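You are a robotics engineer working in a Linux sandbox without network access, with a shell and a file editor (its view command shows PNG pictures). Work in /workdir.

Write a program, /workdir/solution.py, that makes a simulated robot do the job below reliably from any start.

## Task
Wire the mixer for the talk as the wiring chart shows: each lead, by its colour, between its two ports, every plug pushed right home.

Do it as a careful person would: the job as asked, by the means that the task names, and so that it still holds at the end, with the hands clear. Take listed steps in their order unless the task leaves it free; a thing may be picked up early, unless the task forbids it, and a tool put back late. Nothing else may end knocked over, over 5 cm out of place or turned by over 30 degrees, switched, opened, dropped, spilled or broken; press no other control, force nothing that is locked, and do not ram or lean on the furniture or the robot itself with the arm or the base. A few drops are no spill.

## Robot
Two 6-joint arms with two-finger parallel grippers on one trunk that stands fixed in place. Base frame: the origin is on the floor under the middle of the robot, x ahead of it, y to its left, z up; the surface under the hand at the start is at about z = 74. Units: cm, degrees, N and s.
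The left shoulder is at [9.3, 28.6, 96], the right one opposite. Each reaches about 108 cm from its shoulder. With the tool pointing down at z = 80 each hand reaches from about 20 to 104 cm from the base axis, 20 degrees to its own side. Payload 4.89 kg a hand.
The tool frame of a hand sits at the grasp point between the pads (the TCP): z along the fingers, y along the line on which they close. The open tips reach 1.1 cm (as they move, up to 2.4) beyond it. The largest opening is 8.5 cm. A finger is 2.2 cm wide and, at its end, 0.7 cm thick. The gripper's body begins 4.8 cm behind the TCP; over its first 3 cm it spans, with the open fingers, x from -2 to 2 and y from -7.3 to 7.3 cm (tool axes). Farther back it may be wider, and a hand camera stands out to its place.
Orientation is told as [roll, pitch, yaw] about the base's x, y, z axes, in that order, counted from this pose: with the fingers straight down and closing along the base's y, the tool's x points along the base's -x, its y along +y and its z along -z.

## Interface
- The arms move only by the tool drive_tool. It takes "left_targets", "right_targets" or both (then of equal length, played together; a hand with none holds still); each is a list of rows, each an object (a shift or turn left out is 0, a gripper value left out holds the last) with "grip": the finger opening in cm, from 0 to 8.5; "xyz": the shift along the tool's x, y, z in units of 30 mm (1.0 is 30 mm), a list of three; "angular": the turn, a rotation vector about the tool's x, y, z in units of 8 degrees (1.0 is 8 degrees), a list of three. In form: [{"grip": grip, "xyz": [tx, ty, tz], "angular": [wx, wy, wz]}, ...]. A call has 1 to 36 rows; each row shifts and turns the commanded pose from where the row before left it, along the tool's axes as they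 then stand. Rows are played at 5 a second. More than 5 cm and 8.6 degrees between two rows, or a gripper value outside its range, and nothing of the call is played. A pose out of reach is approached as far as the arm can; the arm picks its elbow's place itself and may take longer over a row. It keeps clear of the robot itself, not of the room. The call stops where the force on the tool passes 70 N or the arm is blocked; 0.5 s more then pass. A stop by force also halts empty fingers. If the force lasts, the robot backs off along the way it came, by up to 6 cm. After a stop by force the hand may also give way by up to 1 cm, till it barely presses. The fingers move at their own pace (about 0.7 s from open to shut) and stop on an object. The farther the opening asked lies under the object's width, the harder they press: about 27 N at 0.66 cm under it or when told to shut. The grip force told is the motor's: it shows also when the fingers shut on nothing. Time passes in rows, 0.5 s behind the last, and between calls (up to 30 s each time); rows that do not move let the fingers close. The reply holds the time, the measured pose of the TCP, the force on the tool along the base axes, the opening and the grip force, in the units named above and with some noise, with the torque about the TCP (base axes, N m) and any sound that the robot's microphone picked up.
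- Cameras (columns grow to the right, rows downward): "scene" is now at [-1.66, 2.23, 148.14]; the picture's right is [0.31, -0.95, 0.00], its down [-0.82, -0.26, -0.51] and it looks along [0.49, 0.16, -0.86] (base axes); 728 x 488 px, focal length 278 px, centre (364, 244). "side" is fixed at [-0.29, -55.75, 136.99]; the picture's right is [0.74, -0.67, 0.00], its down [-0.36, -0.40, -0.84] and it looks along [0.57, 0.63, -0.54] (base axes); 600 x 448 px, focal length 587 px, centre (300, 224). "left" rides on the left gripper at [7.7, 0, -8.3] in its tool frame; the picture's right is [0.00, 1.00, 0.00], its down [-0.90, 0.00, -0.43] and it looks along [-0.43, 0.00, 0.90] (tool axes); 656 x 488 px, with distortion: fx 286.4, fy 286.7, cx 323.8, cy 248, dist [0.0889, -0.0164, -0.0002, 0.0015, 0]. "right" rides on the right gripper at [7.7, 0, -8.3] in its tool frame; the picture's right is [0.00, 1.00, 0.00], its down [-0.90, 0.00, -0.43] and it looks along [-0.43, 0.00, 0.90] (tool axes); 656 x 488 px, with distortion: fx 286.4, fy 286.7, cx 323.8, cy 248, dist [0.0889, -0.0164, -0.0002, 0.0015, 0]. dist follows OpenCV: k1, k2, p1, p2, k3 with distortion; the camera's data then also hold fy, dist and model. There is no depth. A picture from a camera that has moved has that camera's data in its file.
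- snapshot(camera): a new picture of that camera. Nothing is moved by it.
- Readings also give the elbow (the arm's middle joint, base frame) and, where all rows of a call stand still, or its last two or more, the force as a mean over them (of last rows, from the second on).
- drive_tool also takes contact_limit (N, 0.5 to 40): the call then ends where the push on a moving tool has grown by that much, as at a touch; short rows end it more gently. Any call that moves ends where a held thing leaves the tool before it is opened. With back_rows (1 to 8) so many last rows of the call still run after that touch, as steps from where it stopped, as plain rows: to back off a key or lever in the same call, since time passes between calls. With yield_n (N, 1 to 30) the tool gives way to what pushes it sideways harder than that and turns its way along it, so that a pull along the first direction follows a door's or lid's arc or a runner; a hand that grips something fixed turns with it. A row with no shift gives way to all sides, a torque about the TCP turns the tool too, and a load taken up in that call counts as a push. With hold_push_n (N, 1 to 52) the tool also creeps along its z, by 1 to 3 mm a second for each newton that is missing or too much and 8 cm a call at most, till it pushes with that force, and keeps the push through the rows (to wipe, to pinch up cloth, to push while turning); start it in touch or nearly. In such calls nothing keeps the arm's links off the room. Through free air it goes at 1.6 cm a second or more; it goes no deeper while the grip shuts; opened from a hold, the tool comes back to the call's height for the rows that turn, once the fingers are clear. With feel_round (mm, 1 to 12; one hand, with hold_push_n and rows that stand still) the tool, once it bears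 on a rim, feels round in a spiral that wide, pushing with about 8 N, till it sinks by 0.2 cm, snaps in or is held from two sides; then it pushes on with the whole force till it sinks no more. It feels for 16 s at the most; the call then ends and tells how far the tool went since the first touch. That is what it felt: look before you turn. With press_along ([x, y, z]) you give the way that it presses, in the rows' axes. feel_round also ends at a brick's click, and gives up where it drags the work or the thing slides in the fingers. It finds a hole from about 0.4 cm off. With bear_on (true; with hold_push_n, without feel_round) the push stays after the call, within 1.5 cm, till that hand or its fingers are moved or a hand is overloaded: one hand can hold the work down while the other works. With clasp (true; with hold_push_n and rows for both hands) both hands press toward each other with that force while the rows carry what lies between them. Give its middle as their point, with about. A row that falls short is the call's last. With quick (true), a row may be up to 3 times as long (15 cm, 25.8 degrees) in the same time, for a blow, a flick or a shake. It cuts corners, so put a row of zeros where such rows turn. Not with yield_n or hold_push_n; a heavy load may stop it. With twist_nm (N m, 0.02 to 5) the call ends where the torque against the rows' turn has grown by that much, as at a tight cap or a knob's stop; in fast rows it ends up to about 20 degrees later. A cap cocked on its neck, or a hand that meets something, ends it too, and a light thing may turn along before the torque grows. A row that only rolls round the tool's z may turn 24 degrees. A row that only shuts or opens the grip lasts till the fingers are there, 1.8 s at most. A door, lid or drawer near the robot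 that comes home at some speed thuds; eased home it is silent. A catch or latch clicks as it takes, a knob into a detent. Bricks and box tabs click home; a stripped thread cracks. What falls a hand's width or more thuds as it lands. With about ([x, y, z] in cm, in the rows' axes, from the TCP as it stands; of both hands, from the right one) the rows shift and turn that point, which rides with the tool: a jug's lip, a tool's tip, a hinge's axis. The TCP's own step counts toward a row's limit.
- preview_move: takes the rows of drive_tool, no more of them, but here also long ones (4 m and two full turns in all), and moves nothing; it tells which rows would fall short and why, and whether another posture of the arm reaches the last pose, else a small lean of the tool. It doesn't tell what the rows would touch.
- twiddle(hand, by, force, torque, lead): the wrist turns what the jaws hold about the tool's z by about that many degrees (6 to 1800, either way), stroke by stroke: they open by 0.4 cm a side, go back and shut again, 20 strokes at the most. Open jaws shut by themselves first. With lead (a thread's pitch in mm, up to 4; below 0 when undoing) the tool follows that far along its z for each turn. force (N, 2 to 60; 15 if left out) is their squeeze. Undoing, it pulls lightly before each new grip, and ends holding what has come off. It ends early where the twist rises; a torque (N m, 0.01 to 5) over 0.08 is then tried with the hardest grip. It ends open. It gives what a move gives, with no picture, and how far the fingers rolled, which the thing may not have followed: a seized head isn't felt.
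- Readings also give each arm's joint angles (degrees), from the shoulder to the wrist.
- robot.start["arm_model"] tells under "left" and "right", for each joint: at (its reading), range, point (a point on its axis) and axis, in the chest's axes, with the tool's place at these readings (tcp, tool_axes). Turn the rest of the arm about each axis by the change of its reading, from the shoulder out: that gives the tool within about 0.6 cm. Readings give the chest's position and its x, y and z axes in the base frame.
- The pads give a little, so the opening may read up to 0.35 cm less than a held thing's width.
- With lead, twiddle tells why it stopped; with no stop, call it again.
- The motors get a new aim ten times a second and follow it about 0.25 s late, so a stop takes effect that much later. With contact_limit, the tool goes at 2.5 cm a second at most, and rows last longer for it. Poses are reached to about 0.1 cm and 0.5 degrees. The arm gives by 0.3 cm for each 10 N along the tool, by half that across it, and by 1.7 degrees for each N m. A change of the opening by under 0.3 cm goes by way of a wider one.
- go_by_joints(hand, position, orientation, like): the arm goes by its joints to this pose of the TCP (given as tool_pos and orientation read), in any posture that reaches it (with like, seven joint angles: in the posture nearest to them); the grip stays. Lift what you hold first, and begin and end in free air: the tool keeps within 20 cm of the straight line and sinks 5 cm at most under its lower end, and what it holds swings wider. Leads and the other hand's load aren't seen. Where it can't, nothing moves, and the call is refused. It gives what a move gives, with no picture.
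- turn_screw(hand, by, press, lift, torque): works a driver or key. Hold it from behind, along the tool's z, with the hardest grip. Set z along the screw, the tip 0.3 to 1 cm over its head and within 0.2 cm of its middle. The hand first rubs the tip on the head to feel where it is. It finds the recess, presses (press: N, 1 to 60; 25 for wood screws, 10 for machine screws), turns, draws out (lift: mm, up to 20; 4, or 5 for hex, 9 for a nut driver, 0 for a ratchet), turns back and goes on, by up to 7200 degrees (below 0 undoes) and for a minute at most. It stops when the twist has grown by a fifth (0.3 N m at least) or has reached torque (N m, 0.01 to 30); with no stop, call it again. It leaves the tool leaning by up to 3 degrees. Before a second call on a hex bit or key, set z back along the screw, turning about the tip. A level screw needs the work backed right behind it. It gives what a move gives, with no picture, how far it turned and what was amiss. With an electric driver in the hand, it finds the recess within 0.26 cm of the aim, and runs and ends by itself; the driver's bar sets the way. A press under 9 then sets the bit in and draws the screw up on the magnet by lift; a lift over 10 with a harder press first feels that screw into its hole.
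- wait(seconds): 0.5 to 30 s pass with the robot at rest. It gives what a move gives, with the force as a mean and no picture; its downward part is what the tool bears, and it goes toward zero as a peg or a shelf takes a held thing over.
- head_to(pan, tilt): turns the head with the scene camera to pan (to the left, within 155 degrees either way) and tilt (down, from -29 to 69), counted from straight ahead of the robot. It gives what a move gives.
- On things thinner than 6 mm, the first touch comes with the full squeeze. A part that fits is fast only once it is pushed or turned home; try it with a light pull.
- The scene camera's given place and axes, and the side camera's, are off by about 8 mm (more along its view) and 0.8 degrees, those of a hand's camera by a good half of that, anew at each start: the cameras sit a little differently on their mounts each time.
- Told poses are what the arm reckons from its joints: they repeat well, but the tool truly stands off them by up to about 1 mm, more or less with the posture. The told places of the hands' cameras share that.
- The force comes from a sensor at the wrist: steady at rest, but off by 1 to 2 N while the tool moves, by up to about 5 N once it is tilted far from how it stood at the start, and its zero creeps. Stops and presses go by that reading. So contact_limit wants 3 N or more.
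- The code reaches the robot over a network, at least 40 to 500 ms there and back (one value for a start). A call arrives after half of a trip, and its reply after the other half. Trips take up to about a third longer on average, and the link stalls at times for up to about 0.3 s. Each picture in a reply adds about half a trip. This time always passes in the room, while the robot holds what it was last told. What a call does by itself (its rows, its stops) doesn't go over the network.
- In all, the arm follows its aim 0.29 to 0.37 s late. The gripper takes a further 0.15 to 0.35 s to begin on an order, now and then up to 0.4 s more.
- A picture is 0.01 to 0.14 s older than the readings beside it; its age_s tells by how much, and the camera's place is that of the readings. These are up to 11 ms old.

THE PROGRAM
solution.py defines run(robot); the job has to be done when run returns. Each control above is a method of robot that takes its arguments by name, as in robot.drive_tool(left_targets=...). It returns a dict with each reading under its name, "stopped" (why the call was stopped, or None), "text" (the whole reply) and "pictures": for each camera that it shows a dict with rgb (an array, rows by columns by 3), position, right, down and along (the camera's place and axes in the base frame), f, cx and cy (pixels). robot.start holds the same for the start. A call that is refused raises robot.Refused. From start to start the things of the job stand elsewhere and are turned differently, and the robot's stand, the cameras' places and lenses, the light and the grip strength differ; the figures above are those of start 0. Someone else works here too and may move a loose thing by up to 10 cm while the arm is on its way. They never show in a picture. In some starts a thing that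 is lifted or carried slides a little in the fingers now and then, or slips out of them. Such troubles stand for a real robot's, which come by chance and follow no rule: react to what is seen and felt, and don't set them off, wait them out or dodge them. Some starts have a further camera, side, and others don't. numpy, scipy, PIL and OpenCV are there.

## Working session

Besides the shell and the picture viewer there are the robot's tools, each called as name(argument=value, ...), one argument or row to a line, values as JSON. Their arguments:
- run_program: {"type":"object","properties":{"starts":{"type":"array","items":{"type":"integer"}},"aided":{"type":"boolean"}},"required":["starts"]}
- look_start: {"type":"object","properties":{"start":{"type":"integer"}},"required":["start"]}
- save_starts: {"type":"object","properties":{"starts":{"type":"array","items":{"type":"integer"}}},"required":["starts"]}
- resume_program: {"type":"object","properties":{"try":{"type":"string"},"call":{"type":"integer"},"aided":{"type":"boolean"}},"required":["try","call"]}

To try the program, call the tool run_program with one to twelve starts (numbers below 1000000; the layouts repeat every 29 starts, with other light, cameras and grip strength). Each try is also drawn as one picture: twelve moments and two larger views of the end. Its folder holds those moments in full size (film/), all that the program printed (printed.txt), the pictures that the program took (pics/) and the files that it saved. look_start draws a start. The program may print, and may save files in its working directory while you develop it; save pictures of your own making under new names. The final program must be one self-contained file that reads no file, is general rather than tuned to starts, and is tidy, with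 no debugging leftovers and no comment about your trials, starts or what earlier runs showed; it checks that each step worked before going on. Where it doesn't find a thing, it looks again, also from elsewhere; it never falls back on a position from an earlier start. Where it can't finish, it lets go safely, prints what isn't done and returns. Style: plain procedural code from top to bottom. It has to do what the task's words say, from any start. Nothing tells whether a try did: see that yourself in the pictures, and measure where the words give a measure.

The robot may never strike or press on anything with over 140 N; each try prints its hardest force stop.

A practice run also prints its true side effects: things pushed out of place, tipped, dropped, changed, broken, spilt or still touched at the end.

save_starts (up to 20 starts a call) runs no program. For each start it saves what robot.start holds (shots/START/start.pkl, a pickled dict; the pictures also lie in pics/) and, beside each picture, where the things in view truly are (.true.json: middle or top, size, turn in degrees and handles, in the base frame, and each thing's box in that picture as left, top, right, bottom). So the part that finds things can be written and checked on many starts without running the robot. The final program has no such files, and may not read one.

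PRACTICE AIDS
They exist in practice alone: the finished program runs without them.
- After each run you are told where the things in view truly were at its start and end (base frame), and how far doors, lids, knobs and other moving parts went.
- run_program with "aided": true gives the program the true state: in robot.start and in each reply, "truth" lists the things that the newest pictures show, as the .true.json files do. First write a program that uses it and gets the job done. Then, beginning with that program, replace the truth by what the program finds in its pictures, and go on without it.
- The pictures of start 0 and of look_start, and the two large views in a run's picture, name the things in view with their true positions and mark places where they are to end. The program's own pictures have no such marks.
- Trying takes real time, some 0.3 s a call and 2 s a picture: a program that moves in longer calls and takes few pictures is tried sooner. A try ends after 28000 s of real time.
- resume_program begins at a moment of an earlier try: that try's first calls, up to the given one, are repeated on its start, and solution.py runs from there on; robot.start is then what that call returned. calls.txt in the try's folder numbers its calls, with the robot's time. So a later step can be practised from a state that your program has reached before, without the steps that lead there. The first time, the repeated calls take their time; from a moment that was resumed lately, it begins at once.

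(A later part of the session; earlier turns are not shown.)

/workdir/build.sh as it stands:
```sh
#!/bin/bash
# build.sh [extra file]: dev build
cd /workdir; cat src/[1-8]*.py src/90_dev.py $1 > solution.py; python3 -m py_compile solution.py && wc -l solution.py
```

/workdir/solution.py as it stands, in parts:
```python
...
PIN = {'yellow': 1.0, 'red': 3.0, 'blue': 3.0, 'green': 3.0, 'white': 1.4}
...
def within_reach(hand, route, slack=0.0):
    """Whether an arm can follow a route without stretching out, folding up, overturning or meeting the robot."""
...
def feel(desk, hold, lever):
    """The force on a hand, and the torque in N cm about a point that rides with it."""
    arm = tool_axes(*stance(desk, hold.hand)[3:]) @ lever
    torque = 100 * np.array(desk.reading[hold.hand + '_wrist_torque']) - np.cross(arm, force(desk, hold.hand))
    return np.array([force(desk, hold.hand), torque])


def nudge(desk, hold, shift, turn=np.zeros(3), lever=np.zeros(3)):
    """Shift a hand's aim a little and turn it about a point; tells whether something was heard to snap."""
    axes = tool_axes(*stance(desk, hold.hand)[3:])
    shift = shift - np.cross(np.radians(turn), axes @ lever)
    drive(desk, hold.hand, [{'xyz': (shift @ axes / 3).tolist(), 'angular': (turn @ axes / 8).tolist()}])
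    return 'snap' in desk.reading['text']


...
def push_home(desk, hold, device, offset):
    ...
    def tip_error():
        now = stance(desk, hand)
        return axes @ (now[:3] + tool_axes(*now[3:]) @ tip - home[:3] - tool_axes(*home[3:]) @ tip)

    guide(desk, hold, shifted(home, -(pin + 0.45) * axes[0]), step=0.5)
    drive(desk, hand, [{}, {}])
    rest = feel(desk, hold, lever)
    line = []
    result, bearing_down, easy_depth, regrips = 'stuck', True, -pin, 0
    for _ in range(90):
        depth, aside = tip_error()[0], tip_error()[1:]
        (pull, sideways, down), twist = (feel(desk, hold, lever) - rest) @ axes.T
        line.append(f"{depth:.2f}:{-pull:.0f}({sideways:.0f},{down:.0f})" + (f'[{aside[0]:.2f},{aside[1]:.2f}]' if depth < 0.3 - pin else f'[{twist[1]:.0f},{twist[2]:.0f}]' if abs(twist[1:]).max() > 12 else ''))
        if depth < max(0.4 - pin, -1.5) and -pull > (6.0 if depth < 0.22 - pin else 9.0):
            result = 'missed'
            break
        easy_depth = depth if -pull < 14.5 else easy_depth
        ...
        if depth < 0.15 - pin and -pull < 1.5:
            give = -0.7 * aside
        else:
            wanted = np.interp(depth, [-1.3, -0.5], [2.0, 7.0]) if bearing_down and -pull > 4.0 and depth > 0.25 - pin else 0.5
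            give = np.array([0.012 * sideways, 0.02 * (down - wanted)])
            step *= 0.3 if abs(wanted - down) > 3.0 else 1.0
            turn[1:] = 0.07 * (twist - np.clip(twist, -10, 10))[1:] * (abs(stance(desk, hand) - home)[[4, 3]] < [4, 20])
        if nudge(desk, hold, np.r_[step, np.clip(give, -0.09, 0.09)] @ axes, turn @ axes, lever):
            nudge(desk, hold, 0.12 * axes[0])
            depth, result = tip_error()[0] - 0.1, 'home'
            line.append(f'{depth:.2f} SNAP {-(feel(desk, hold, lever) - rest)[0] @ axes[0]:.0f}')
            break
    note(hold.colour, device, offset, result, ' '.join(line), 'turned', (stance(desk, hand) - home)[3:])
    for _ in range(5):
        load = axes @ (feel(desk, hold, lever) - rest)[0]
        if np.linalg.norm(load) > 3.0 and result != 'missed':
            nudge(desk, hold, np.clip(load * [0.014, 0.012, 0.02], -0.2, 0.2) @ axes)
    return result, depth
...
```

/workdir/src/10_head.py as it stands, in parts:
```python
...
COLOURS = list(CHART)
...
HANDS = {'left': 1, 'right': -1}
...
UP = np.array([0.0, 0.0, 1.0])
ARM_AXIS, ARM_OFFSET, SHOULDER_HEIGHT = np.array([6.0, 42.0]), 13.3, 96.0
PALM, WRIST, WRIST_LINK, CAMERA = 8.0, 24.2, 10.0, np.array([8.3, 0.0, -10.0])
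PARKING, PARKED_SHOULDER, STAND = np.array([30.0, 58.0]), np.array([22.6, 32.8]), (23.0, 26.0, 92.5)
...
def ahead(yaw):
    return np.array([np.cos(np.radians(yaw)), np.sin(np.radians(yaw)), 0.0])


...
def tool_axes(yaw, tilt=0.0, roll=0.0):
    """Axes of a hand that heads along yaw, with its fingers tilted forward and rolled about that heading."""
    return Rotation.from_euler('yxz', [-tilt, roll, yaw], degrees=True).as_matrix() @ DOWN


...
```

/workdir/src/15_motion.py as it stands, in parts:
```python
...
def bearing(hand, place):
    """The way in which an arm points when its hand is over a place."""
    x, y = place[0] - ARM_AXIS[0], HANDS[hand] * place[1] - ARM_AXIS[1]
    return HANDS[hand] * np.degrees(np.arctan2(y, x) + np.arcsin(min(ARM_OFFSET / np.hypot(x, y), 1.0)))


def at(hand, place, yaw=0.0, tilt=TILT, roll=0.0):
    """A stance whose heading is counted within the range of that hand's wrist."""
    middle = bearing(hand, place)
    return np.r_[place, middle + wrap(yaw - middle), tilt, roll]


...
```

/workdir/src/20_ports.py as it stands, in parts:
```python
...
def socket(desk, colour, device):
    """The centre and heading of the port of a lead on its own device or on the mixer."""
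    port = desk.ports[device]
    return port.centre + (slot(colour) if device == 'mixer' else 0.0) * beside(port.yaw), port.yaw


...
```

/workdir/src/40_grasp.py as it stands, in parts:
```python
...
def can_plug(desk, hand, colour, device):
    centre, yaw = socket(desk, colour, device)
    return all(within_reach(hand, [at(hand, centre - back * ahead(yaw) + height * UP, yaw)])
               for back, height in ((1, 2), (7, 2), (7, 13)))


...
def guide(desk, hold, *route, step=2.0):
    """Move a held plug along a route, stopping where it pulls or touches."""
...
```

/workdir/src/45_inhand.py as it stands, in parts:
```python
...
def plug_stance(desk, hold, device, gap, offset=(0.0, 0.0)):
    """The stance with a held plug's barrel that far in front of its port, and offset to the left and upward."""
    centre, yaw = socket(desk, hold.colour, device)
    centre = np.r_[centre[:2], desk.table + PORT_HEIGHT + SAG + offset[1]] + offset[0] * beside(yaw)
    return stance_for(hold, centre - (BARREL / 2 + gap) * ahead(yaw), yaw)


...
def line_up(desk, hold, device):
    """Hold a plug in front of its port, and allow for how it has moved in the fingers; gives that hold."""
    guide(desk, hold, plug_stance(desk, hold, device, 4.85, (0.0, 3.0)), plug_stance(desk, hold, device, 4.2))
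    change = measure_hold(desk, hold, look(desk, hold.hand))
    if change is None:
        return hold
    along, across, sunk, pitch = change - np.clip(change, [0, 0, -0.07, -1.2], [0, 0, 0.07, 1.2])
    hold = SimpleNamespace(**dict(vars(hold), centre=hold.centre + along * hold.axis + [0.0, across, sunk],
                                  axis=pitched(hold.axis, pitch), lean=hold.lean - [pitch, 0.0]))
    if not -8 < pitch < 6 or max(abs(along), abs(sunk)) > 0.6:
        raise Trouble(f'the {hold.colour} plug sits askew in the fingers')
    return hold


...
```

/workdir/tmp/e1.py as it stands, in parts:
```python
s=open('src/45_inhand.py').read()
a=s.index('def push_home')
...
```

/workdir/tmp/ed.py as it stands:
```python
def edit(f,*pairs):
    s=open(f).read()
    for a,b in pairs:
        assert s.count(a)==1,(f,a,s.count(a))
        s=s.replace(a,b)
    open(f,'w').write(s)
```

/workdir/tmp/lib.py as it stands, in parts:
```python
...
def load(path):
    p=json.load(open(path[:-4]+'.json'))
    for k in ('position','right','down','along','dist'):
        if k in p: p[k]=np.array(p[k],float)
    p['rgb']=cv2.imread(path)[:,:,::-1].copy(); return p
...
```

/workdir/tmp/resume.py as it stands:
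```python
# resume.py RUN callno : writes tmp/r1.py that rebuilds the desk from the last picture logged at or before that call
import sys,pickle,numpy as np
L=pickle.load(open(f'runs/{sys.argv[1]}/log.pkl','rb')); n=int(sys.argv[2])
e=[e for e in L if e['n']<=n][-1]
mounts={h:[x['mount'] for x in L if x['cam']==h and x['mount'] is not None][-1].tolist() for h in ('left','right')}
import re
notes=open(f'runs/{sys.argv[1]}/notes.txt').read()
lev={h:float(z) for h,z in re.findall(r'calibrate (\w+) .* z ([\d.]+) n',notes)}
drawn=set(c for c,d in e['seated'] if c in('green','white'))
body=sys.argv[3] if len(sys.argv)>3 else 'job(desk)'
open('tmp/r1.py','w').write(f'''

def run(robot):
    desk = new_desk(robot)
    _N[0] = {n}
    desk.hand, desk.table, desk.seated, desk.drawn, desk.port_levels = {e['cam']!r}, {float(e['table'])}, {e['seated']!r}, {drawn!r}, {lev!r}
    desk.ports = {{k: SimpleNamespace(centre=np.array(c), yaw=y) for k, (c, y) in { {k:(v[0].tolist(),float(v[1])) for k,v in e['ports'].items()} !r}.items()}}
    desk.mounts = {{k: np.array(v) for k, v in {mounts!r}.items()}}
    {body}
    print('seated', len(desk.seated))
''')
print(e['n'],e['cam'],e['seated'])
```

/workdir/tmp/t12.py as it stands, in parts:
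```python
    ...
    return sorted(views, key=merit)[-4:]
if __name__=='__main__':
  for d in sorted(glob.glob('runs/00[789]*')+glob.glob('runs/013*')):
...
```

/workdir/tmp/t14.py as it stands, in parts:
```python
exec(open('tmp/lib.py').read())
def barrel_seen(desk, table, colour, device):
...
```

View /workdir/runs/022_start230/film.png

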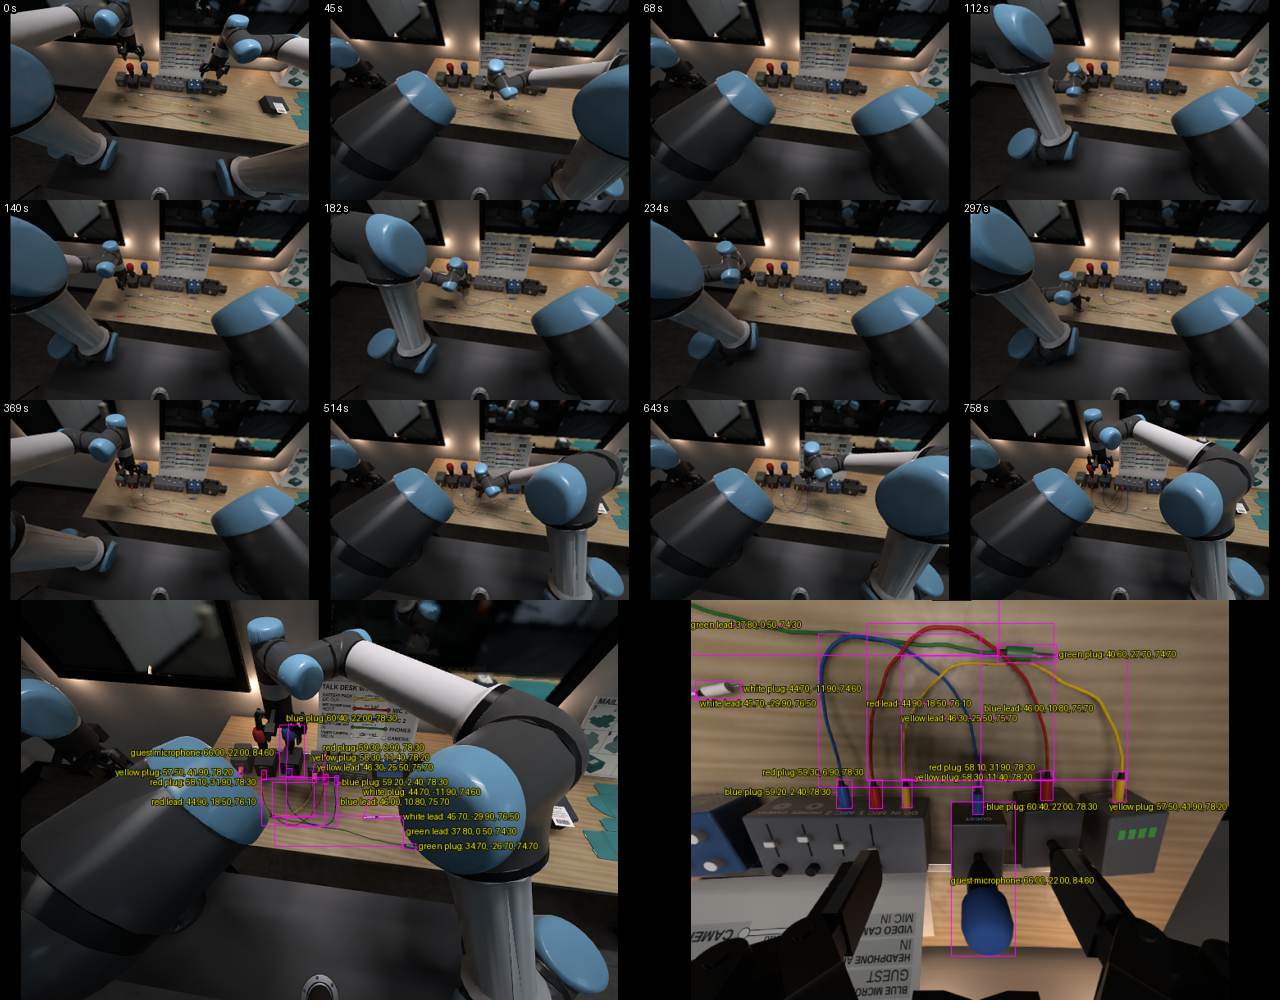

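```bash
cd /workdir && ls runs | tr '\n' ' '; echo; for r in runs/*start99; do echo $r; grep -n "search yellow\|yellow yellow" $r/notes.txt | cut -c1-200; done; grep -h "^\[.*{'mixer'" runs/020_*/notes.txt | cut -c1-330
```

```text
003_start0 004_start0 005_start0 006_start30 006_start31 006_start33 006_start34 006_start38 006_start41 006_start42 006_start44 006_start49 006_start50 006_start52 006_start54 007_start59 007_start60 007_start62 007_start65 007_start71 007_start78 008_start59 008_start65 009_start59 009_start65 009_start87 009_start89 010_start87 011_start87 012_start87 013_start90 013_start91 013_start92 013_start93 014_start91 015_start92 016_start91 017_start119 017_start120 017_start121 017_start95 017_start96 017_start97 018_start95 019_start101 019_start102 019_start103 019_start104 019_start105 019_start106 019_start98 019_start99 020_start216 020_start223 020_start224 020_start225 020_start226 020_start227 020_start228 020_start229 020_start230 020_start231 021_start122 022_start230 
runs/019_start99
4:[105s #50] search yellow [([46.2, -39.1], -70, 1.12), ([43.2, 12.6], 86, 1.08)]
22:[230s #109] search yellow [([43.1, 12.7], 88, 1.11), ([46.2, -39.0], -68, 1.07)]
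28:[305s #139] port yellow yellow [41.75, 27.6, 78.26] 7.44 moved [0.0, 0.01, 0.0]
30:[328s #156] yellow yellow (0.0, 0.0) home -1.40:-0(0,0)[-0.02,-0.01] -1.28:-0(-0,0)[0.05,0.00] -1.06:-0(-0,0)[-0.03,-0.02] -0.93:-1(-0,0)[0.02,-0.01] -0.75:2(1,-0)[-0.02,-0.05] -0.63:4(0,1) -0.55:5
37:[426s #215] search yellow [([41.0, -13.9], -54, 1.18)]
107:[1168s #589] check yellow yellow True 2
134:[1339s #679] check yellow yellow True 2
[65s #29] calibrate right [-0.26, -0.18, -0.37] [0.08, -0.12, 0.05] z 78.4 n {'mixer': 40, 'yellow': 0, 'red': 3, 'blue': 3, 'green': 6, 'white': 4} res 0.14 0.41
[96s #46] calibrate left [0.31, 0.09, -0.31] [-0.39, 0.25, -0.12] z 78.26 n {'mixer': 40, 'yellow': 4, 'red': 5, 'blue': 5, 'green': 4, 'white': 1} res 0.13 0.39
[96s #46] {'mixer': ([60.26, -1.77], -3.4), 'yellow': ([50.79, 36.87], 12.0), 'red': ([61.0, 27.95], 0.0), 'blue': ([58.16, 16.98], 2.0), 'green': ([58.24, -22.56], -0.5), 'white': ([57.94, -36.41], 3.0)}
[63s #28] calibrate right [0.38, -0.08, 1.26] [0.1, 0.27, 0.05] z 78.37 n {'mixer': 37, 'yellow': 1, 'red': 2, 'blue': 6, 'green': 3, 'white': 3} res 0.11 0.55
[93s #45] calibrate left [-0.19, -0.23, -0.56] [-0.36, 0.84, -0.11] z 78.18 n {'mixer': 38, 'yellow': 4, 'red': 5, 'blue': 7, 'green': 2, 'white': 1} res 0.12 0.5
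[93s #45] {'mixer': ([51.04, -2.05], 0.0), 'yellow': ([50.02, 38.28], 7.0), 'red': ([48.06, 28.01], 0.5), 'blue': ([50.13, 15.62], 14.0), 'green': ([48.36, -22.1], 6.0), 'white': ([49.23, -37.04], 3.0)}
[67s #28] calibrate right [-0.46, 0.26, -0.21] [-0.29, -0.03, 0.06] z 78.4 n {'mixer': 39, 'yellow': 1, 'red': 3, 'blue': 5, 'green': 7, 'white': 4} res 0.13 0.47
[95s #45] calibrate left [-0.01, 0.49, 0.16] [-0.14, -0.27, 0.12] z 78.22 n {'mixer': 38, 'yellow': 4, 'red': 4, 'blue': 5, 'green': 6, 'white': 1} res 0.11 0.41
[95s #45] {'mixer': ([50.85, -2.71], -1.4), 'yellow': ([50.15, 38.44], 14.5), 'red': ([50.26, 26.8], 7.5), 'blue': ([48.18, 15.43], 6.0), 'green': ([49.86, -21.89], -5.5), 'white': ([49.18, -36.69], -4.5)}
[67s #28] calibrate right [0.14, 0.33, -0.72] [-0.03, 0.08, -0.52] z 78.32 n {'mixer': 35, 'yellow': 1, 'red': 4, 'blue': 2, 'green': 7, 'white': 5} res 0.13 0.48
[98s #45] calibrate left [0.11, -0.57, -0.82] [0.05, -0.01, 0.1] z 78.16 n {'mixer': 40, 'yellow': 4, 'red': 5, 'blue': 7, 'green': 5, 'white': 2} res 0.11 0.33
[98s #45] {'mixer': ([59.69, 7.91], -2.6), 'yellow': ([57.51, 47.39], 16.0), 'red': ([59.1, 36.95], 7.0), 'blue': ([59.52, 26.04], -0.5), 'green': ([58.56, -12.48], 5.5), 'white': ([59.81, -26.69], -11.0)}
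[62s #28] calibrate right [0.27, -0.28, 0.41] [-0.15, 0.14, 0.17] z 78.23 n {'mixer': 41, 'yellow': 1, 'red': 3, 'blue': 6, 'green': 6, 'white': 4} res 0.15 1.0
[92s #45] calibrate left [-0.09, 0.12, -0.07] [0.04, -0.09, 0.18] z 78.13 n {'mixer': 40, 'yellow': 3, 'red': 5, 'blue': 7, 'green': 5, 'white': 2} res 0.21 0.88
[92s #45] {'mixer': ([60.91, -7.08], -0.0), 'yellow': ([55.54, 33.19], 6.0), 'red': ([59.76, 22.42], 0.5), 'blue': ([60.41, 11.13], -2.5), 'green': ([60.41, -26.48], 5.0), 'white': ([59.14, -41.63], -1.0)}
[68s #27] calibrate right [0.82, -0.07, 0.19] [-0.19, -0.6, -0.42] z 78.36 n {'mixer': 39, 'yellow': 1, 'red': 1, 'blue': 6, 'green': 7, 'white': 3} res 0.11 0.53
[101s #44] calibrate left [0.32, -0.08, -0.44] [0.02, 0.07, -0.2] z 78.18 n {'mixer': 36, 'yellow': 4, 'red': 3, 'blue': 7, 'green': 5, 'white': 1} res 0.08 0.25
[101s #44] {'mixer': ([50.96, -7.01], -0.0), 'yellow': ([44.08, 31.69], 12.0), 'red': ([50.43, 22.31], -3.5), 'blue': ([49.61, 11.61], 0.5), 'green': ([50.53, -26.45], 5.0), 'white': ([49.75, -40.06], -4.5)}
[63s #28] calibrate right [-0.0, 0.09, -1.23] [-0.64, -0.38, -0.46] z 78.38 n {'mixer': 33, 'yellow': 1, 'red': 3, 'blue': 6, 'green': 7, 'white': 4} res 0.12 0.41
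[89s #45] calibrate left [0.46, 0.38, -0.43] [-0.43, 0.15, -0.38] z 78.21 n {'mixer': 40, 'yellow': 3, 'red': 7, 'blue': 7, 'green': 5, 'white': 1} res 0.12 0.54
[89s #45] {'mixer': ([49.14, 3.74], 0.6), 'yellow': ([50.76, 43.93], -2.0), 'red': ([50.91, 33.56], 4.5), 'blue': ([49.4, 22.62], -3.0), 'green': ([48.29, -16.47], -2.0), 'white': ([48.55, -30.72], 6.0)}
[69s #27] calibrate right [0.02, -0.35, 0.54] [-0.43, 0.34, -0.28] z 78.32 n {'mixer': 40, 'yellow': 1, 'red': 4, 'blue': 6, 'green': 7, 'white': 5} res 0.12 0.33
[103s #44] calibrate left [0.3, 0.41, -0.23] [-0.33, -0.04, 0.26] z 78.23 n {'mixer': 39, 'yellow': 3, 'red': 7, 'blue': 9, 'green': 5, 'white': 2} res 0.16 0.61
[103s #44] {'mixer': ([53.6, -1.4], 3.1), 'yellow': ([50.72, 38.95], -3.5), 'red': ([54.21, 27.74], 6.5), 'blue': ([56.12, 16.98], 0.0), 'green': ([54.77, -20.81], 1.5), 'white': ([55.34, -34.76], -5.0)}
[62s #29] calibrate right [-0.53, -0.07, -0.14] [0.14, 0.19, 0.03] z 78.36 n {'mixer': 38, 'yellow': 1, 'red': 3, 'blue': 6, 'green': 7, 'white': 4} res 0.13 0.55
[90s #46] calibrate left [-0.26, 0.54, 0.27] [0.15, -0.07, 0.2] z 78.17 n {'mixer': 41, 'yellow': 4, 'red': 4, 'blue': 8, 'green': 5, 'white': 2} res 0.17 0.67
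[90s #46] {'mixer': ([59.79, 2.27], -0.8), 'yellow': ([59.15, 42.06], 8.0), 'red': ([58.73, 31.91], 4.5), 'blue': ([60.96, 21.96], 0.0), 'green': ([59.27, -18.1], 5.5), 'white': ([60.0, -30.75], -6.5)}
[68s #28] calibrate right [-0.42, 0.04, 0.83] [-0.24, 0.07, -0.58] z 78.33 n {'mixer': 41, 'yellow': 2, 'red': 1, 'blue': 6, 'green': 7, 'white': 4} res 0.1 0.37
[97s #45] calibrate left [-0.13, 0.15, -0.76] [0.21, -0.31, 0.37] z 78.17 n {'mixer': 37, 'yellow': 5, 'red': 3, 'blue': 9, 'green': 6, 'white': 0} res 0.1 0.39
[97s #45] {'mixer': ([52.26, -11.82], 1.0), 'yellow': ([51.8, 29.62], 14.0), 'red': ([53.7, 18.52], -11.0), 'blue': ([56.0, 7.0], 0.0), 'green': ([54.56, -30.57], 0.5), 'white': ([56.09, -46.1], 0.0)}
```

```bash
cd /workdir && sed -n 1,31p runs/019_start99/notes.txt | cut -c1-260; head -5 runs/019_start99/calls.txt; wc -l runs/019_start99/calls.txt; sed -n 100,112p runs/019_start99/calls.txt | cut -c1-200
```

```text
[64s #28] calibrate right [-0.48, 0.24, 0.85] [-0.13, -0.17, 0.03] z 78.34 n {'mixer': 40, 'yellow': 0, 'red': 2, 'blue': 5, 'green': 7, 'white': 4} res 0.09 0.26
[93s #45] calibrate left [0.24, 0.26, 0.34] [-0.1, 0.05, -0.06] z 78.26 n {'mixer': 33, 'yellow': 4, 'red': 4, 'blue': 5, 'green': 4, 'white': 2} res 0.08 0.33
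[93s #45] {'mixer': ([47.94, -12.06], -6.3), 'yellow': ([41.75, 27.6], 8.0), 'red': ([49.17, 18.15], -1.5), 'blue': ([48.73, 6.62], 2.0), 'green': ([49.3, -32.16], -3.0), 'white': ([49.81, -45.26], -5.5)}
[105s #50] search yellow [([46.2, -39.1], -70, 1.12), ([43.2, 12.6], 86, 1.08)]
[108s #52] search red [([26.3, -28.4], -88, 1.21), ([31.4, 21.8], 112, 0.92)]
[108s #52] search blue [([45.7, -49.4], -86, 1.08), ([44.2, 3.2], 92, 1.07)]
[108s #52] search blue [([45.7, -49.4], -86, 1.08), ([44.2, 3.2], 92, 1.07)]
[117s #55] inspect blue [44.18, 3.54, 74.66] 91.5 1.0800000429153442 clean False 0.9599999785423279
[117s #55] TROUBLE blue blue the blue plug does not lie where it can be taken
[135s #63] search blue [([44.2, 3.2], 92, 1.15), ([45.7, -49.4], -86, 1.06)]
[142s #67] TROUBLE blue blue the blue plug and its cable lie out of reach of the fingers
[150s #71] search blue [([44.1, 3.2], 94, 1.12), ([45.7, -49.4], -86, 1.07)]
[159s #74] inspect blue [44.17, 3.45, 74.66] 91.5 1.0700000524520874 clean False 0.9900000095367432
[159s #74] TROUBLE blue blue the blue plug does not lie where it can be taken
[176s #82] search blue [([44.1, 3.2], 93, 1.09), ([45.7, -49.4], -86, 1.06)]
[183s #86] TROUBLE blue blue the blue plug and its cable lie out of reach of the fingers
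[191s #90] search blue [([44.1, 3.2], 93, 1.09), ([45.7, -49.4], -86, 1.06)]
[200s #93] inspect blue [44.17, 3.49, 74.66] 91.5 1.0499999523162842 clean False 0.949999988079071
[200s #93] TROUBLE blue blue the blue plug does not lie where it can be taken
[218s #101] search blue [([44.2, 3.2], 92, 1.07), ([45.8, -49.4], -86, 1.05)]
[223s #105] TROUBLE blue blue the blue plug and its cable lie out of reach of the fingers
[230s #109] search yellow [([43.1, 12.7], 88, 1.11), ([46.2, -39.0], -68, 1.07)]
[240s #112] inspect yellow [43.2, 12.75, 74.66] 88.5 1.1399999856948853 clean True 0.0
[240s #112] shift yellow [43.2, 12.75, 74.66] 88.5 to [38.7, 12.87, 74.66] 88.5
[256s #119] pick yellow left [43.02, 12.56, 76.63, 88.5, 0.0, -5.0] above -0.08 gap -0.02 width 1.12 F [0.0, 0.1, 0.6] 11.4 hold [-0.2, 0.0, 2.02]
[277s #128] inspect yellow [38.95, 12.82, 74.66] 87.0 1.1100000143051147 clean True 0.0
[292s #135] pick yellow left [38.91, 12.06, 76.7, 87.0, 15.0, 0.0] above -0.05 gap 0.01 width 1.12 F [-0.7, -0.3, 0.3] 9.4 hold [-0.16, 0.0, 2.24]
[305s #139] port yellow yellow [41.75, 27.6, 78.26] 7.44 moved [0.0, 0.01, 0.0]
[311s #141] inhand yellow left raw [-0.86, 0.76, -0.51, -0.0] clear [0.28999999165534973, 0.3799999952316284] change [0.01, -0.03, -0.02, 0.65]
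[328s #156] yellow yellow (0.0, 0.0) home -1.40:-0(0,0)[-0.02,-0.01] -1.28:-0(-0,0)[0.05,0.00] -1.06:-0(-0,0)[-0.03,-0.02] -0.93:-1(-0,0)[0.02,-0.01] -0.75:2(1,-0)[-0.02,-0.05] -0.63:4(0,1) -0.55:5(-0,1) -0.51:7(0,1) -0.47:7(-0,3) -0.45:8(0,6) -0.39:11(1,8) -0
[352s #170] search red [([26.3, -28.7], -88, 1.21), ([31.4, 21.9], 112, 0.89)]
1 3.4 s drive_tool
2 4.5 s drive_tool
3 6.4 s drive_tool
4 10.0 s drive_tool
5 10.2 s snapshot
680 runs/019_start99/calls.txt
100 217.9 s drive_tool
101 218.1 s snapshot
102 221.4 s drive_tool
103 221.6 s snapshot
104 223.2 s drive_tool
105 223.4 s snapshot
106 226.6 s drive_tool
107 226.8 s snapshot
108 230.2 s drive_tool
109 230.4 s snapshot
110 235.9 s drive_tool
111 240.2 s drive_tool
112 240.4 s snapshot
```

```bash
cd /workdir && python3 tmp/resume.py 019_start99 128 "connect(desk,'yellow','yellow',2); check_ports(desk)" && ./build.sh tmp/r1.py && sed -i "s/result, bearing_down, easy_depth, regrips = 'stuck', True,/result, bearing_down, easy_depth, regrips = 'stuck', False,/" solution.py && grep -n "'stuck', False" solution.py
```

```text
128 left set()
1414 solution.py
1160:    result, bearing_down, easy_depth, regrips = 'stuck', False, -pin, 0
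```

resume_program(
  try="019_start99",
  call=128,
)

```text
start 99: the program ran to its end; ended at 296 s after 14 calls; force stops 0; side effects: none; picture: runs/023_start99/film.png
truly, at the start (base frame, cm): yellow lead middle [42.4, -13.5, 74.3]; yellow plug middle [43.3, 12.8, 74.6], turned 177.0 degrees; yellow plug middle [46.3, -39.1, 74.6], turned -69.0 degrees; red lead middle [29.2, -3.0, 74.3]; red plug middle [30.9, 22.9, 74.7], turned -151.0 degrees; red plug middle [26.4, -29.6, 74.7], turned -128.0 degrees; blue lead middle [45.0, -22.9, 74.3]; blue plug middle [44.1, 4.5, 74.7], turned 139.0 degrees; blue plug middle [45.8, -50.3, 74.7], turned -6.0 degrees; green lead middle [30.0, -4.9, 74.3]; green plug middle [26.0, 22.1, 74.7], turned -148.0 degrees; green plug middle [33.9, -31.9, 74.7], turned -149.0 degrees; white lead middle [38.0, -24.3, 74.3]; white plug middle [39.1, 2.0, 74.6], turned 173.0 degrees; white plug middle [40.2, -50.7, 74.6], turned -70.0 degrees; video camera middle [54.6, -48.4, 80.3], turned -95.0 degrees
truly, at the end (base frame, cm): yellow lead middle [41.0, -13.3, 74.4]; yellow plug middle [38.8, 12.8, 74.6], turned -173.0 degrees; yellow plug middle [46.3, -39.1, 74.6], turned -67.0 degrees; red lead middle [29.2, -3.0, 74.3]; red plug middle [30.9, 22.9, 74.7], turned -151.0 degrees; red plug middle [26.4, -29.6, 74.7], turned -128.0 degrees; blue lead middle [45.0, -22.9, 74.3]; blue plug middle [44.1, 4.5, 74.7], turned 139.0 degrees; blue plug middle [45.8, -50.3, 74.7], turned -6.0 degrees; green lead middle [30.0, -4.9, 74.3]; green plug middle [26.0, 22.1, 74.7], turned -148.0 degrees; green plug middle [33.9, -31.9, 74.7], turned -149.0 degrees; white lead middle [38.0, -24.3, 74.3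]; white plug middle [39.1, 2.0, 74.6], turned 117.0 degrees; white plug middle [40.2, -50.7, 74.6], turned -162.0 degrees; guest microphone middle [53.7, 6.8, 84.6], turned -88.0 degrees
yellow lead: no hand reaches the port of the yellow plug
yellow lead: no hand reaches the port of the yellow plug
seated 0
```

```bash
cd /workdir && cat tmp/lib.py; cat > tmp/t1.py <<'E'
exec(open('tmp/lib.py').read())
def margins(hand, step):
    mirror = np.array([1, HANDS[hand]])
    axes = tool_axes(*step[3:])
    fingers = axes[:, 2]
    palm, wrist = step[:3] - PALM * fingers, step[:3] - WRIST * fingers
    parts = np.array([step[:3], step[:3] + axes @ CAMERA, wrist])[:, :2] * mirror * [1, -1]
    way = bearing(hand, wrist)
    outward = (wrist[:2] - ARM_AXIS * mirror) @ ahead(way)[:2]
    lean = np.arctan2(fingers @ ahead(way), -fingers[2])
    span = np.hypot(outward - WRIST_LINK * np.cos(lean), wrist[2] - SHOULDER_HEIGHT - WRIST_LINK * np.sin(lean))
    return np.round((2 * (span - 15.8), 79.0 - span, outward - 12.0, (165.0 - abs(step[3] - way)) / 3,
               np.linalg.norm(palm[:2] - ARM_AXIS * mirror) - 23.5, max(np.subtract(abs(palm), STAND)),
               np.linalg.norm(parts - PARKED_SHOULDER, axis=1).min() - 12.5, np.linalg.norm(parts - PARKING, axis=1).min() - 16.5),1)
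if __name__=='__main__':
  centre,yaw=np.array([41.75,27.6,78.26]),8
  for hand in HANDS:
    for back,height in ((1,2),(7,2),(7,13)):
        print(hand,back,height,margins(hand,at(hand, centre - back * ahead(yaw) + height * UP, yaw)))
E
python3 tmp/t1.py; grep -n "^#13[6-9]\|^#14[0-3]" runs/019_start99/replies.txt | cut -c1-420
```

```text
import glob, pickle, json, sys, time
for f in sorted(glob.glob('/workdir/src/[1-8]*.py')): exec(compile(open(f).read(), f, 'exec'))
def save(f,im): cv2.imwrite(f,np.ascontiguousarray(im[:,:,::-1]) if im.ndim==3 else im)
def mkview(p, mount=np.zeros(6)):
    v=mounted(p,mount); v['image']=cv2.GaussianBlur(p['rgb'].astype(np.float32),(0,0),0.7); return v
def load(path):
    p=json.load(open(path[:-4]+'.json'))
    for k in ('position','right','down','along','dist'):
        if k in p: p[k]=np.array(p[k],float)
    p['rgb']=cv2.imread(path)[:,:,::-1].copy(); return p
def tile(ims,n):
    ims=list(ims)
    while len(ims)%n: ims.append(np.zeros_like(ims[0]))
    return np.vstack([np.hstack(ims[i:i+n]) for i in range(0,len(ims),n)])
def note(*a): print(' '.join(str(np.round(x,2).tolist()) if isinstance(x,(np.ndarray,float,np.floating)) else str(x) for x in a))
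def load_log(d):
    L=pickle.load(open(d+'/log.pkl','rb'))
    F=sorted([f for f in glob.glob(d+'/pics/*.png') if '/000_' not in f],key=lambda f:int(f.split('/')[-1].split('_')[0]))[-len(L):]
    assert len(F)==len(L),(len(F),len(L))
    for e,f in zip(L,F):
        p=dict(e['pic']); p['rgb']=cv2.imread(f)[:,:,::-1].copy(); e['file']=f
        e['view']=mkview(p,e['mount'] if e['mount'] is not None else np.zeros(6))
    return L
def desk_of(e):
    return SimpleNamespace(table=e['table'],ports={k:SimpleNamespace(centre=v[0].copy(),yaw=v[1]) for k,v in e['ports'].items()},seated=set(e['seated']),port_levels={h:e['table']+4.2 for h in HANDS},mounts={h:np.zeros(6) for h in HANDS},hand=None,reading=e['reading'])
def true_plugs(truth):
    out=[]
    for t in truth:
        if t['name'].endswith(' plug'):
            col=t['name'].split()[0]; c=np.array(t['centre'],float)
            lead=[l for l in truth if l['name']==col+' lead']
            if not lead or 'corners' not in lead[0]: continue
            E=np.array(lead[0]['corners'],float); e=E[np.linalg.norm(E-c,axis=1).argmin()]
            d=c-e; n=np.linalg.norm(d)
            if n>4.5: continue
            d/=n; out.append(SimpleNamespace(colour=col,centre=c-d*(PIN[col]-BOOT)/2,yaw=np.degrees(np.arctan2(d[1],d[0])),dz=d[2]))
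    return out
left 1 2 [ 9.5 58.4 17.6 50.9 12.4 15.7 46.8 67.5]
left 7 2 [-0.3 63.4 12.5 49.9  7.5  9.8 45.5 66.8]
left 7 13 [12.2 57.1 12.5 49.9  7.5  9.8 45.5 66.8]
right 1 2 [95.4 15.5 61.1 38.6 53.  15.7 -2.2 15.2]
right 7 2 [89.6 18.4 58.2 37.4 49.9  9.8 -4.7 15.2]
right 7 13 [93.7 16.3 58.2 37.4 49.9  9.8 -4.7 15.2]
90:#136 drive_tool {'left_targets': 2, 'contact_limit': 5.0} clock: 293.2 | left_tool_pos: [38.94, 12.09, 77.15] | left_orientation: [0.0, -15.0, 87.0] | left_ft_force: [-1.2, -0.2, -0.2] | left_wrist_torque: [0.02, -0.17, -0.05] | left_gripper_width: 1.12 | left_grasp_force: 9.6 | left_joint angles: [32.0, 22.7, 0.0, 125.7, 140.9, 103.1, 119.9] | left_elbow: [19.5, 32.69, 135.19] | right_tool_pos: [30.13, -58.05, 10
91:#137 drive_tool {'left_targets': 2} clock: 294.8 | left_tool_pos: [38.94, 12.09, 77.15] | left_orientation: [0.0, -15.0, 87.0] | left_ft_force: [-1.1, -0.4, -0.2] | left_mean force: [-1.21, -0.3, -0.07] | left_wrist_torque: [0.06, -0.17, -0.04] | left_gripper_width: 1.12 | left_grasp_force: 30.4 | left_joint angles: [32.0, 22.7, 0.0, 125.7, 140.9, 103.1, 119.9] | left_elbow: [19.5, 32.69, 135.19] | right_tool_pos:
92:#138 drive_tool {'left_targets': 15, 'contact_limit': 5.0} clock: 305.4 | left_tool_pos: [34.26, 28.75, 91.44] | left_orientation: [-0.1, -14.6, 7.9] | left_ft_force: [0.2, -0.2, -0.5] | left_wrist_torque: [0.03, 0.0, -0.01] | left_gripper_width: 1.12 | left_grasp_force: 31.0 | left_joint angles: [1.6, -28.3, 0.0, 150.8, 136.9, 92.3, 9.2] | left_elbow: [-14.21, 41.92, 133.41] | right_tool_pos: [30.13, -58.05, 104.
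93:#140 drive_tool {'left_targets': 7, 'contact_limit': 5.0} clock: 311.3 | left_tool_pos: [35.27, 26.85, 80.63] | left_orientation: [0.3, -15.2, 7.3] | left_ft_force: [-0.4, 0.5, -0.1] | left_wrist_torque: [-0.07, -0.06, -0.02] | left_gripper_width: 1.12 | left_grasp_force: 30.9 | left_joint angles: [6.5, 2.7, 0.0, 158.0, 175.3, 93.9, 13.3] | left_elbow: [7.91, 41.1, 138.49] | right_tool_pos: [30.13, -58.05, 104.91]
94:#142 drive_tool {'left_targets': 6, 'contact_limit': 5.0} clock: 313.7 | left_tool_pos: [37.99, 27.13, 80.52] | left_orientation: [-0.1, -14.9, 7.4] | left_ft_force: [-0.5, 0.4, -0.2] | left_wrist_torque: [-0.05, -0.07, 0.0] | left_gripper_width: 1.12 | left_grasp_force: 31.2 | left_joint angles: [4.8, 5.6, 0.0, 154.7, 174.8, 93.0, 11.9] | left_elbow: [10.08, 41.0, 138.3] | right_tool_pos: [30.13, -58.05, 104.91] 
95:#143 drive_tool {'left_targets': 2} clock: 314.9 | left_tool_pos: [37.99, 27.13, 80.52] | left_orientation: [-0.1, -14.9, 7.4] | left_ft_force: [-0.4, 0.3, -0.5] | left_mean force: [-0.24, 0.09, -0.22] | left_wrist_torque: [-0.04, -0.07, -0.02] | left_gripper_width: 1.12 | left_grasp_force: 31.0 | left_joint angles: [4.8, 5.6, 0.0, 154.7, 174.9, 93.0, 11.9] | left_elbow: [10.08, 41.0, 138.3] | right_tool_pos: [30.
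```

```bash
cd /workdir && ls shots | tr '\n' ' '; python3 - <<'E'
import pickle,glob,json
s=pickle.load(open(sorted(glob.glob('shots/*/start.pkl'))[0],'rb'))
for j in s['arm_model']['left']['joints'] if isinstance(s['arm_model']['left'],dict) and 'joints' in s['arm_model']['left'] else [s['arm_model']['left']]: print(j)
E
grep -h "^\[.*{'mixer'" runs/*/notes.txt | sed 's/^[^{]*//' > tmp/ports_all.txt; wc -l tmp/ports_all.txt; ls tmp | tr '\n' ' '
```

```text
0 1 10 11 12 13 14 15 16 17 18 19 2 20 21 22 23 24 25 26 27 28 3 4 5 6 7 8 9 {'at': [-14.04, 15.21, 0.0, 82.54, 97.77, 90.0, -14.05], 'range': [[-170.0, 170.0], [-95.0, 112.0], [0.0, 0.0], [2.0, 164.0], [-66.0, 273.0], [-170.0, 170.0], [-175.0, 175.0]], 'point': [[6.0, 42.0, 0.0], [9.35, 28.61, 0.0], [9.35, 28.61, 0.0], [16.99, 44.03, 41.01], [54.67, 53.45, 35.72], [57.75, 41.13, 35.72], [67.46, 43.56, 25.73]], 'axis': [[0.0, 0.0, -1.0], [-0.2427, 0.9701, 0.0], [0.0, 0.0, 0.0], [-0.2427, 0.9701, 0.0], [0.2427, -0.9701, 0.0], [0.9701, 0.2427, 0.0003], [-0.0003, -0.0001, 1.0]], 'slides': [False, False, False, False, False, False, False], 'tcp': [67.46, 43.56, 11.52], 'tool_axes': [[-1.0, 0.0002, -0.0003], [0.0002, 1.0, 0.0001], [0.0003, 0.0001, -1.0]]}
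128 tmp/ports_all.txt
a.png b.png base.py cam.py e1.py ed.py ins.py lib.py m.py m2.py mont.py nt.sh ov.py ports_all.txt r1.py r2.py reach.pkl rect_0.png rect_15.png rep.py resume.py ring.py run1.py run2.py run3.py scene_0.png scene_12.png scene_18.png scene_24.png scene_6.png show.py side_0.png side_12.png side_18.png side_24.png side_6.png t1.py t10.py t11.py t12.py t13.py t14.py t2.py t3.py t4.py t5.py t6.py t7.py t8.py t9.py tq.py 
```

```bash
cd /workdir && cat > tmp/t2.py <<'E'
__name__='x'
exec(open('tmp/t1.py').read())
import re
seen={}
for f in glob.glob('runs/*/notes.txt'):
    for l in open(f):
        if "{'mixer': ([" in l:
            seen[int(f.split('start')[1].split('/')[0])%29]=eval(l[l.index('{'):])
print(sorted(set(range(29))-set(seen)))
for k in sorted(seen):
    d=SimpleNamespace(ports={n:SimpleNamespace(centre=np.r_[c,78.2],yaw=y) for n,(c,y) in seen[k].items()})
    out=[]
    for colour in COLOURS:
        for dev in (colour,'mixer'):
            c,yaw=socket(d,colour,dev)
            m=[min(margins(h,at(h,c-b*ahead(yaw)+z*UP,yaw)).min() for b,z in ((1,2),(7,2),(7,13))) for h in HANDS]
            if max(m)<4: out.append((colour,dev,c[:2].round(1).tolist(),m))
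    print(k,out)
E
python3 tmp/t2.py
```

```text
[]
0 []
1 []
2 []
3 []
4 []
5 [('red', 'red', [48.7, 37.3], [np.float64(3.6), np.float64(-2.2)])]
6 []
7 []
8 []
9 []
10 []
11 []
12 [('yellow', 'yellow', [41.8, 27.6], [np.float64(-0.3), np.float64(-4.7)])]
13 []
14 []
15 [('yellow', 'yellow', [47.1, 42.7], [np.float64(0.2), np.float64(-2.7)])]
16 []
17 []
18 []
19 []
20 []
21 []
22 []
23 []
24 [('yellow', 'yellow', [44.1, 31.7], [np.float64(0.6), np.float64(-6.1)])]
25 []
26 []
27 []
28 []
```

```bash
cd /workdir && cat tmp/r2.py; python3 - <<'E'
import pickle
R=pickle.load(open('tmp/reach.pkl','rb'))
print(type(R),len(R)); print(R[0] if isinstance(R,list) else list(R.items())[0])
E
ls runs/021_start122
```

```text
def run(robot):
    desk = new_desk(robot); desk.robot = robot
    for hand in HANDS:
        start = stance(desk, hand)
        move(desk, hand, shifted(start, max(desk.table + 33 - start[2], 0) * UP))
        move(desk, hand, at(hand, np.r_[PARKING * [1, HANDS[hand]], desk.table + 31], tilt=0.0))
    hand = 'right'
    move(desk, hand, at(hand, [45, -30, 105], tilt=0.0))
    out = []
    for y, z, yaw, tilt in product(range(-66, 20, 6), (76.6, 85.6, 92, 102), range(-135, 181, 45), (0.0, 15.0)):
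        a = at(hand, [44, y, z], yaw, tilt)
        first = steps([stance(desk, hand), a], 100.0, 50.0)
        path = first + [shifted(a, [-1.0 * k, 0, 0]) for k in range(1, 33)]
        r = robot.preview_move(right_targets=rows_along(path)[:36])
        out.append((y, z, yaw, tilt, len(first) - 1, r['text'], {k: v for k, v in r.items() if k not in ('text', 'pictures')} if len(out) < 3 else None))
    _pickle.dump(out, open('prev.pkl', 'wb'))
    print(out[0]); print(out[300][5]); print(out[600][5])
<class 'dict'> 960
((-66, 76.6, -135, 0.0), (19, "the arm would meet the robot's body"))
calls.txt
film
film.png
pics
prev.pkl
printed.txt
solution.py
```

```bash
cd /workdir && cat > tmp/t3.py <<'E'
__name__='x'
exec(open('tmp/t1.py').read())
R=pickle.load(open('tmp/reach.pkl','rb'))
from collections import defaultdict
D=defaultdict(list)
for (y,z,yaw,tilt),(x,why) in R.items():
    if x is None: continue
    D[why].append((y,z,yaw,tilt,x,margins('right',at('right',[x,y,z],yaw,tilt))))
for why,v in D.items():
    print(why,len(v))
    M=np.array([e[-1] for e in v]); print('  min margin at first failing x: pct',np.percentile(M.min(1),[5,25,50,75,95,100]))
for why,v in D.items():
    for e in v:
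        if e[2]==0 and e[3]==15 and e[1]<90 and e[0]<-20: print(why[:40],e)
E
python3 tmp/t3.py
```

```text
the arm would meet the robot's body 478
  min margin at first failing x: pct [-6.415 -3.    -1.5   -0.9    0.2    1.   ]
ok 289
  min margin at first failing x: pct [-4.98  0.7   1.1   6.9  13.88 17.5 ]
joint 6 at its end (1 is at the shoulder) 86
  min margin at first failing x: pct [-4.4 -3.9 -3.7 -3.6 -3.3 -3.1]
the arm can't take that pose from this posture 2
  min margin at first failing x: pct [-9.68 -9.2  -8.6  -8.   -7.52 -7.4 ]
the arm would meet the other arm 79
  min margin at first failing x: pct [-5.63  0.8   2.7   7.5  14.5  14.5 ]
the arm would meet the robot's body (-66, 76.6, 0, 15.0, 26, array([ -2. ,  64.2,  12.2,  25.3,   6.5,  40. ,  86.3, 107.6]))
the arm would meet the robot's body (-60, 76.6, 0, 15.0, 34, array([ -1.1,  63.8,  12.9,  32.4,   8.1,  34. ,  80.3, 101.5]))
the arm would meet the robot's body (-60, 85.6, 0, 15.0, 27, array([ -0.3,  63.3,   7.1,  26.5,   2.6,  34. ,  80.3, 101.5]))
the arm would meet the robot's body (-54, 76.6, 0, 15.0, 38, array([-0.8, 63.6, 13.1, 37.4,  8.7, 28. , 74.4, 95.5]))
the arm would meet the robot's body (-54, 85.6, 0, 15.0, 33, array([-0.7, 63.5,  7.9, 33.7,  4.2, 28. , 74.3, 95.5]))
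the arm would meet the robot's body (-48, 76.6, 0, 15.0, 40, array([-0.8, 63.6, 13.1, 41.6,  9. , 22. , 68.6, 89.5]))
the arm would meet the robot's body (-48, 85.6, 0, 15.0, 36, array([-0.6, 63.5,  8.6, 39.3,  5.1, 22. , 68.3, 89.5]))
the arm would meet the robot's body (-42, 76.6, 0, 15.0, 41, array([ 0.1, 63.2, 13.5, 45.8,  9.4, 16. , 62.7, 83.5]))
the arm would meet the robot's body (-42, 85.6, 0, 15.0, 37, array([-0.7, 63.5,  8.9, 44.2,  5.4, 16. , 62.4, 83.5]))
the arm would meet the robot's body (-36, 76.6, 0, 15.0, 40, array([-0.7, 63.5, 13.1, 49.8,  9. , 14.9, 56.6, 77.5]))
the arm would meet the robot's body (-36, 85.6, 0, 15.0, 36, array([-1.4, 63.9,  8.6, 48.8,  5.1, 10.9, 56.4, 77.5]))
the arm would meet the robot's body (-30, 76.6, 0, 15.0, 38, array([-0.6, 63.5, 13.1, 54. ,  8.7, 12.9, 50.5, 71.5]))
the arm would meet the robot's body (-30, 85.6, 0, 15.0, 34, array([-0.9, 63.6,  9. , 53.8,  5.1,  8.9, 50.3, 71.5]))
the arm would meet the robot's body (-24, 76.6, 0, 15.0, 34, array([-1. , 63.7, 12.9, 51.2,  8.1,  8.9, 44.3, 65.5]))
the arm would meet the robot's body (-24, 85.6, 0, 15.0, 29, array([-1.3, 63.8,  8.7, 50.2,  4.1,  3.9, 44.3, 65.5]))
ok (-66, 85.6, 0, 15.0, 9, array([  4.4,  61. ,   8.2,  11.3,   0.5,  40. ,  87.2, 109.3]))
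```

```bash
cd /workdir && python3 - <<'E'
exec(open('tmp/ed.py').read())
edit('src/40_grasp.py',("for back, height in ((1, 2), (7, 2), (7, 13)))","for back, height in ((1, 2), (PIN[colour] + 3.5, 2), (7, 13)))"))
edit('src/45_inhand.py',("""    guide(desk, hold, plug_stance(desk, hold, device, 4.85, (0.0, 3.0)), plug_stance(desk, hold, device, 4.2))
""","""    gap = 4.2 if within_reach(hold.hand, [plug_stance(desk, hold, device, 4.5)]) else max(PIN[hold.colour] + 0.9, 2.6)
    guide(desk, hold, plug_stance(desk, hold, device, gap + 0.65, (0.0, 3.0)), plug_stance(desk, hold, device, gap))
"""))
E
./build.sh tmp/r1.py && sed -i "s/result, bearing_down, easy_depth, regrips = 'stuck', True,/result, bearing_down, easy_depth, regrips = 'stuck', False,/" solution.py && grep -n "'stuck', False" solution.py
```

```text
1415 solution.py
1161:    result, bearing_down, easy_depth, regrips = 'stuck', False, -pin, 0
```

resume_program(
  try="019_start99",
  call=128,
)

```text
start 99: the program ran to its end; ended at 358 s after 51 calls; force stops 0; side effects: none; picture: runs/024_start99/film.png
truly, at the start (base frame, cm): yellow lead middle [42.4, -13.5, 74.3]; yellow plug middle [43.3, 12.8, 74.6], turned 177.0 degrees; yellow plug middle [46.3, -39.1, 74.6], turned -69.0 degrees; red lead middle [29.2, -3.0, 74.3]; red plug middle [30.9, 22.9, 74.7], turned -151.0 degrees; red plug middle [26.4, -29.6, 74.7], turned -128.0 degrees; blue lead middle [45.0, -22.9, 74.3]; blue plug middle [44.1, 4.5, 74.7], turned 139.0 degrees; blue plug middle [45.8, -50.3, 74.7], turned -6.0 degrees; green lead middle [30.0, -4.9, 74.3]; green plug middle [26.0, 22.1, 74.7], turned -148.0 degrees; green plug middle [33.9, -31.9, 74.7], turned -149.0 degrees; white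 lead middle [38.0, -24.3, 74.3]; white plug middle [39.1, 2.0, 74.6], turned 173.0 degrees; white plug middle [40.2, -50.7, 74.6], turned -70.0 degrees; video camera middle [54.6, -48.4, 80.3], turned -95.0 degrees
truly, at the end (base frame, cm): yellow lead middle [34.4, 9.5, 75.2]; yellow plug middle [40.2, 27.4, 78.3], turned 135.0 degrees; yellow plug middle [45.9, -12.4, 74.6], turned -74.0 degrees; red lead middle [29.2, -3.0, 74.3]; red plug middle [30.9, 22.9, 74.7], turned -151.0 degrees; red plug middle [26.4, -29.6, 74.7], turned -139.0 degrees; blue lead middle [44.6, -22.9, 74.3]; blue plug middle [44.1, 4.5, 74.7], turned 11.0 degrees; blue plug middle [45.8, -50.3, 74.7], turned 7.0 degrees; green lead middle [30.0, -4.9, 74.3]; green plug middle [26.0, 22.1, 74.7], turned -172.0 degrees; green plug middle [33.9, -31.9, 74.7], turned -150.0 degrees; white lead middle [38.0, -24.3, 74.3]; white plug middle [39.0, 2.0, 74.6], turned 32.0 degrees; white plug middle [40.2, -50.7, 74.6], turned -179.0 degrees; battery pack middle [46.8, 28.4, 78.4], turned -82.0 degrees
seated 1
```

```bash
cd /workdir && cat runs/024_start99/notes.txt | cut -c1-1800
```

```text
[289s #136] search yellow [([38.7, 12.7], 90, 1.13), ([46.2, -39.0], -69, 1.05)]
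[296s #141] inspect yellow [38.99, 12.84, 74.66] 85.5 1.1100000143051147 clean True 0.0
[309s #149] pick yellow left [38.93, 12.08, 76.7, 85.5, 15.0, 0.0] above -0.06 gap -0.0 width 1.12 F [-1.5, -0.5, 0.0] 9.4 hold [-0.23, -0.0, 2.18]
[324s #154] port yellow yellow [41.78, 27.61, 78.26] 7.79 moved [0.02, 0.01, -0.0]
[329s #156] inhand yellow left raw [-0.87, 0.5, -0.52, -0.35] clear [0.30000001192092896, 0.38999998569488525] change [-0.0, -0.03, -0.01, 0.7]
[345s #170] yellow yellow (0.0, 0.0) home -1.42:-0(0,0)[0.01,-0.03] -1.27:-0(-0,-0)[-0.03,-0.03] -1.03:-0(-1,0)[-0.01,-0.04] -0.91:0(-1,-0)[0.04,0.00] -0.80:3(2,-3)[0.03,-0.05] -0.74:3(1,-0)[0.02,-0.05] -0.61:5(0,1) -0.54:7(-0,1) -0.46:10(1,2) -0.30:9(-0,2) -0.15:8(-1,0) 0.02 SNAP 9 turned [0.09, -0.4, 0.29]
[358s #179] check yellow yellow True 1
```

```bash
cd /workdir && ./build.sh tmp/r1.py && python3 - <<'E'
exec(open('tmp/ed.py').read())
edit('solution.py',("""            nudge(desk, hold, 0.12 * axes[0])
""","""            for _ in range(16):
                nudge(desk, hold, 0.25 * axes[0] + 0.02 * ((feel(desk, hold, lever) - rest)[0][2] - 0.5) * UP)
                line.append(str(((feel(desk, hold, lever) - rest)[0] @ axes.T).round()))
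"""))
E
```

```text
1415 solution.py
```

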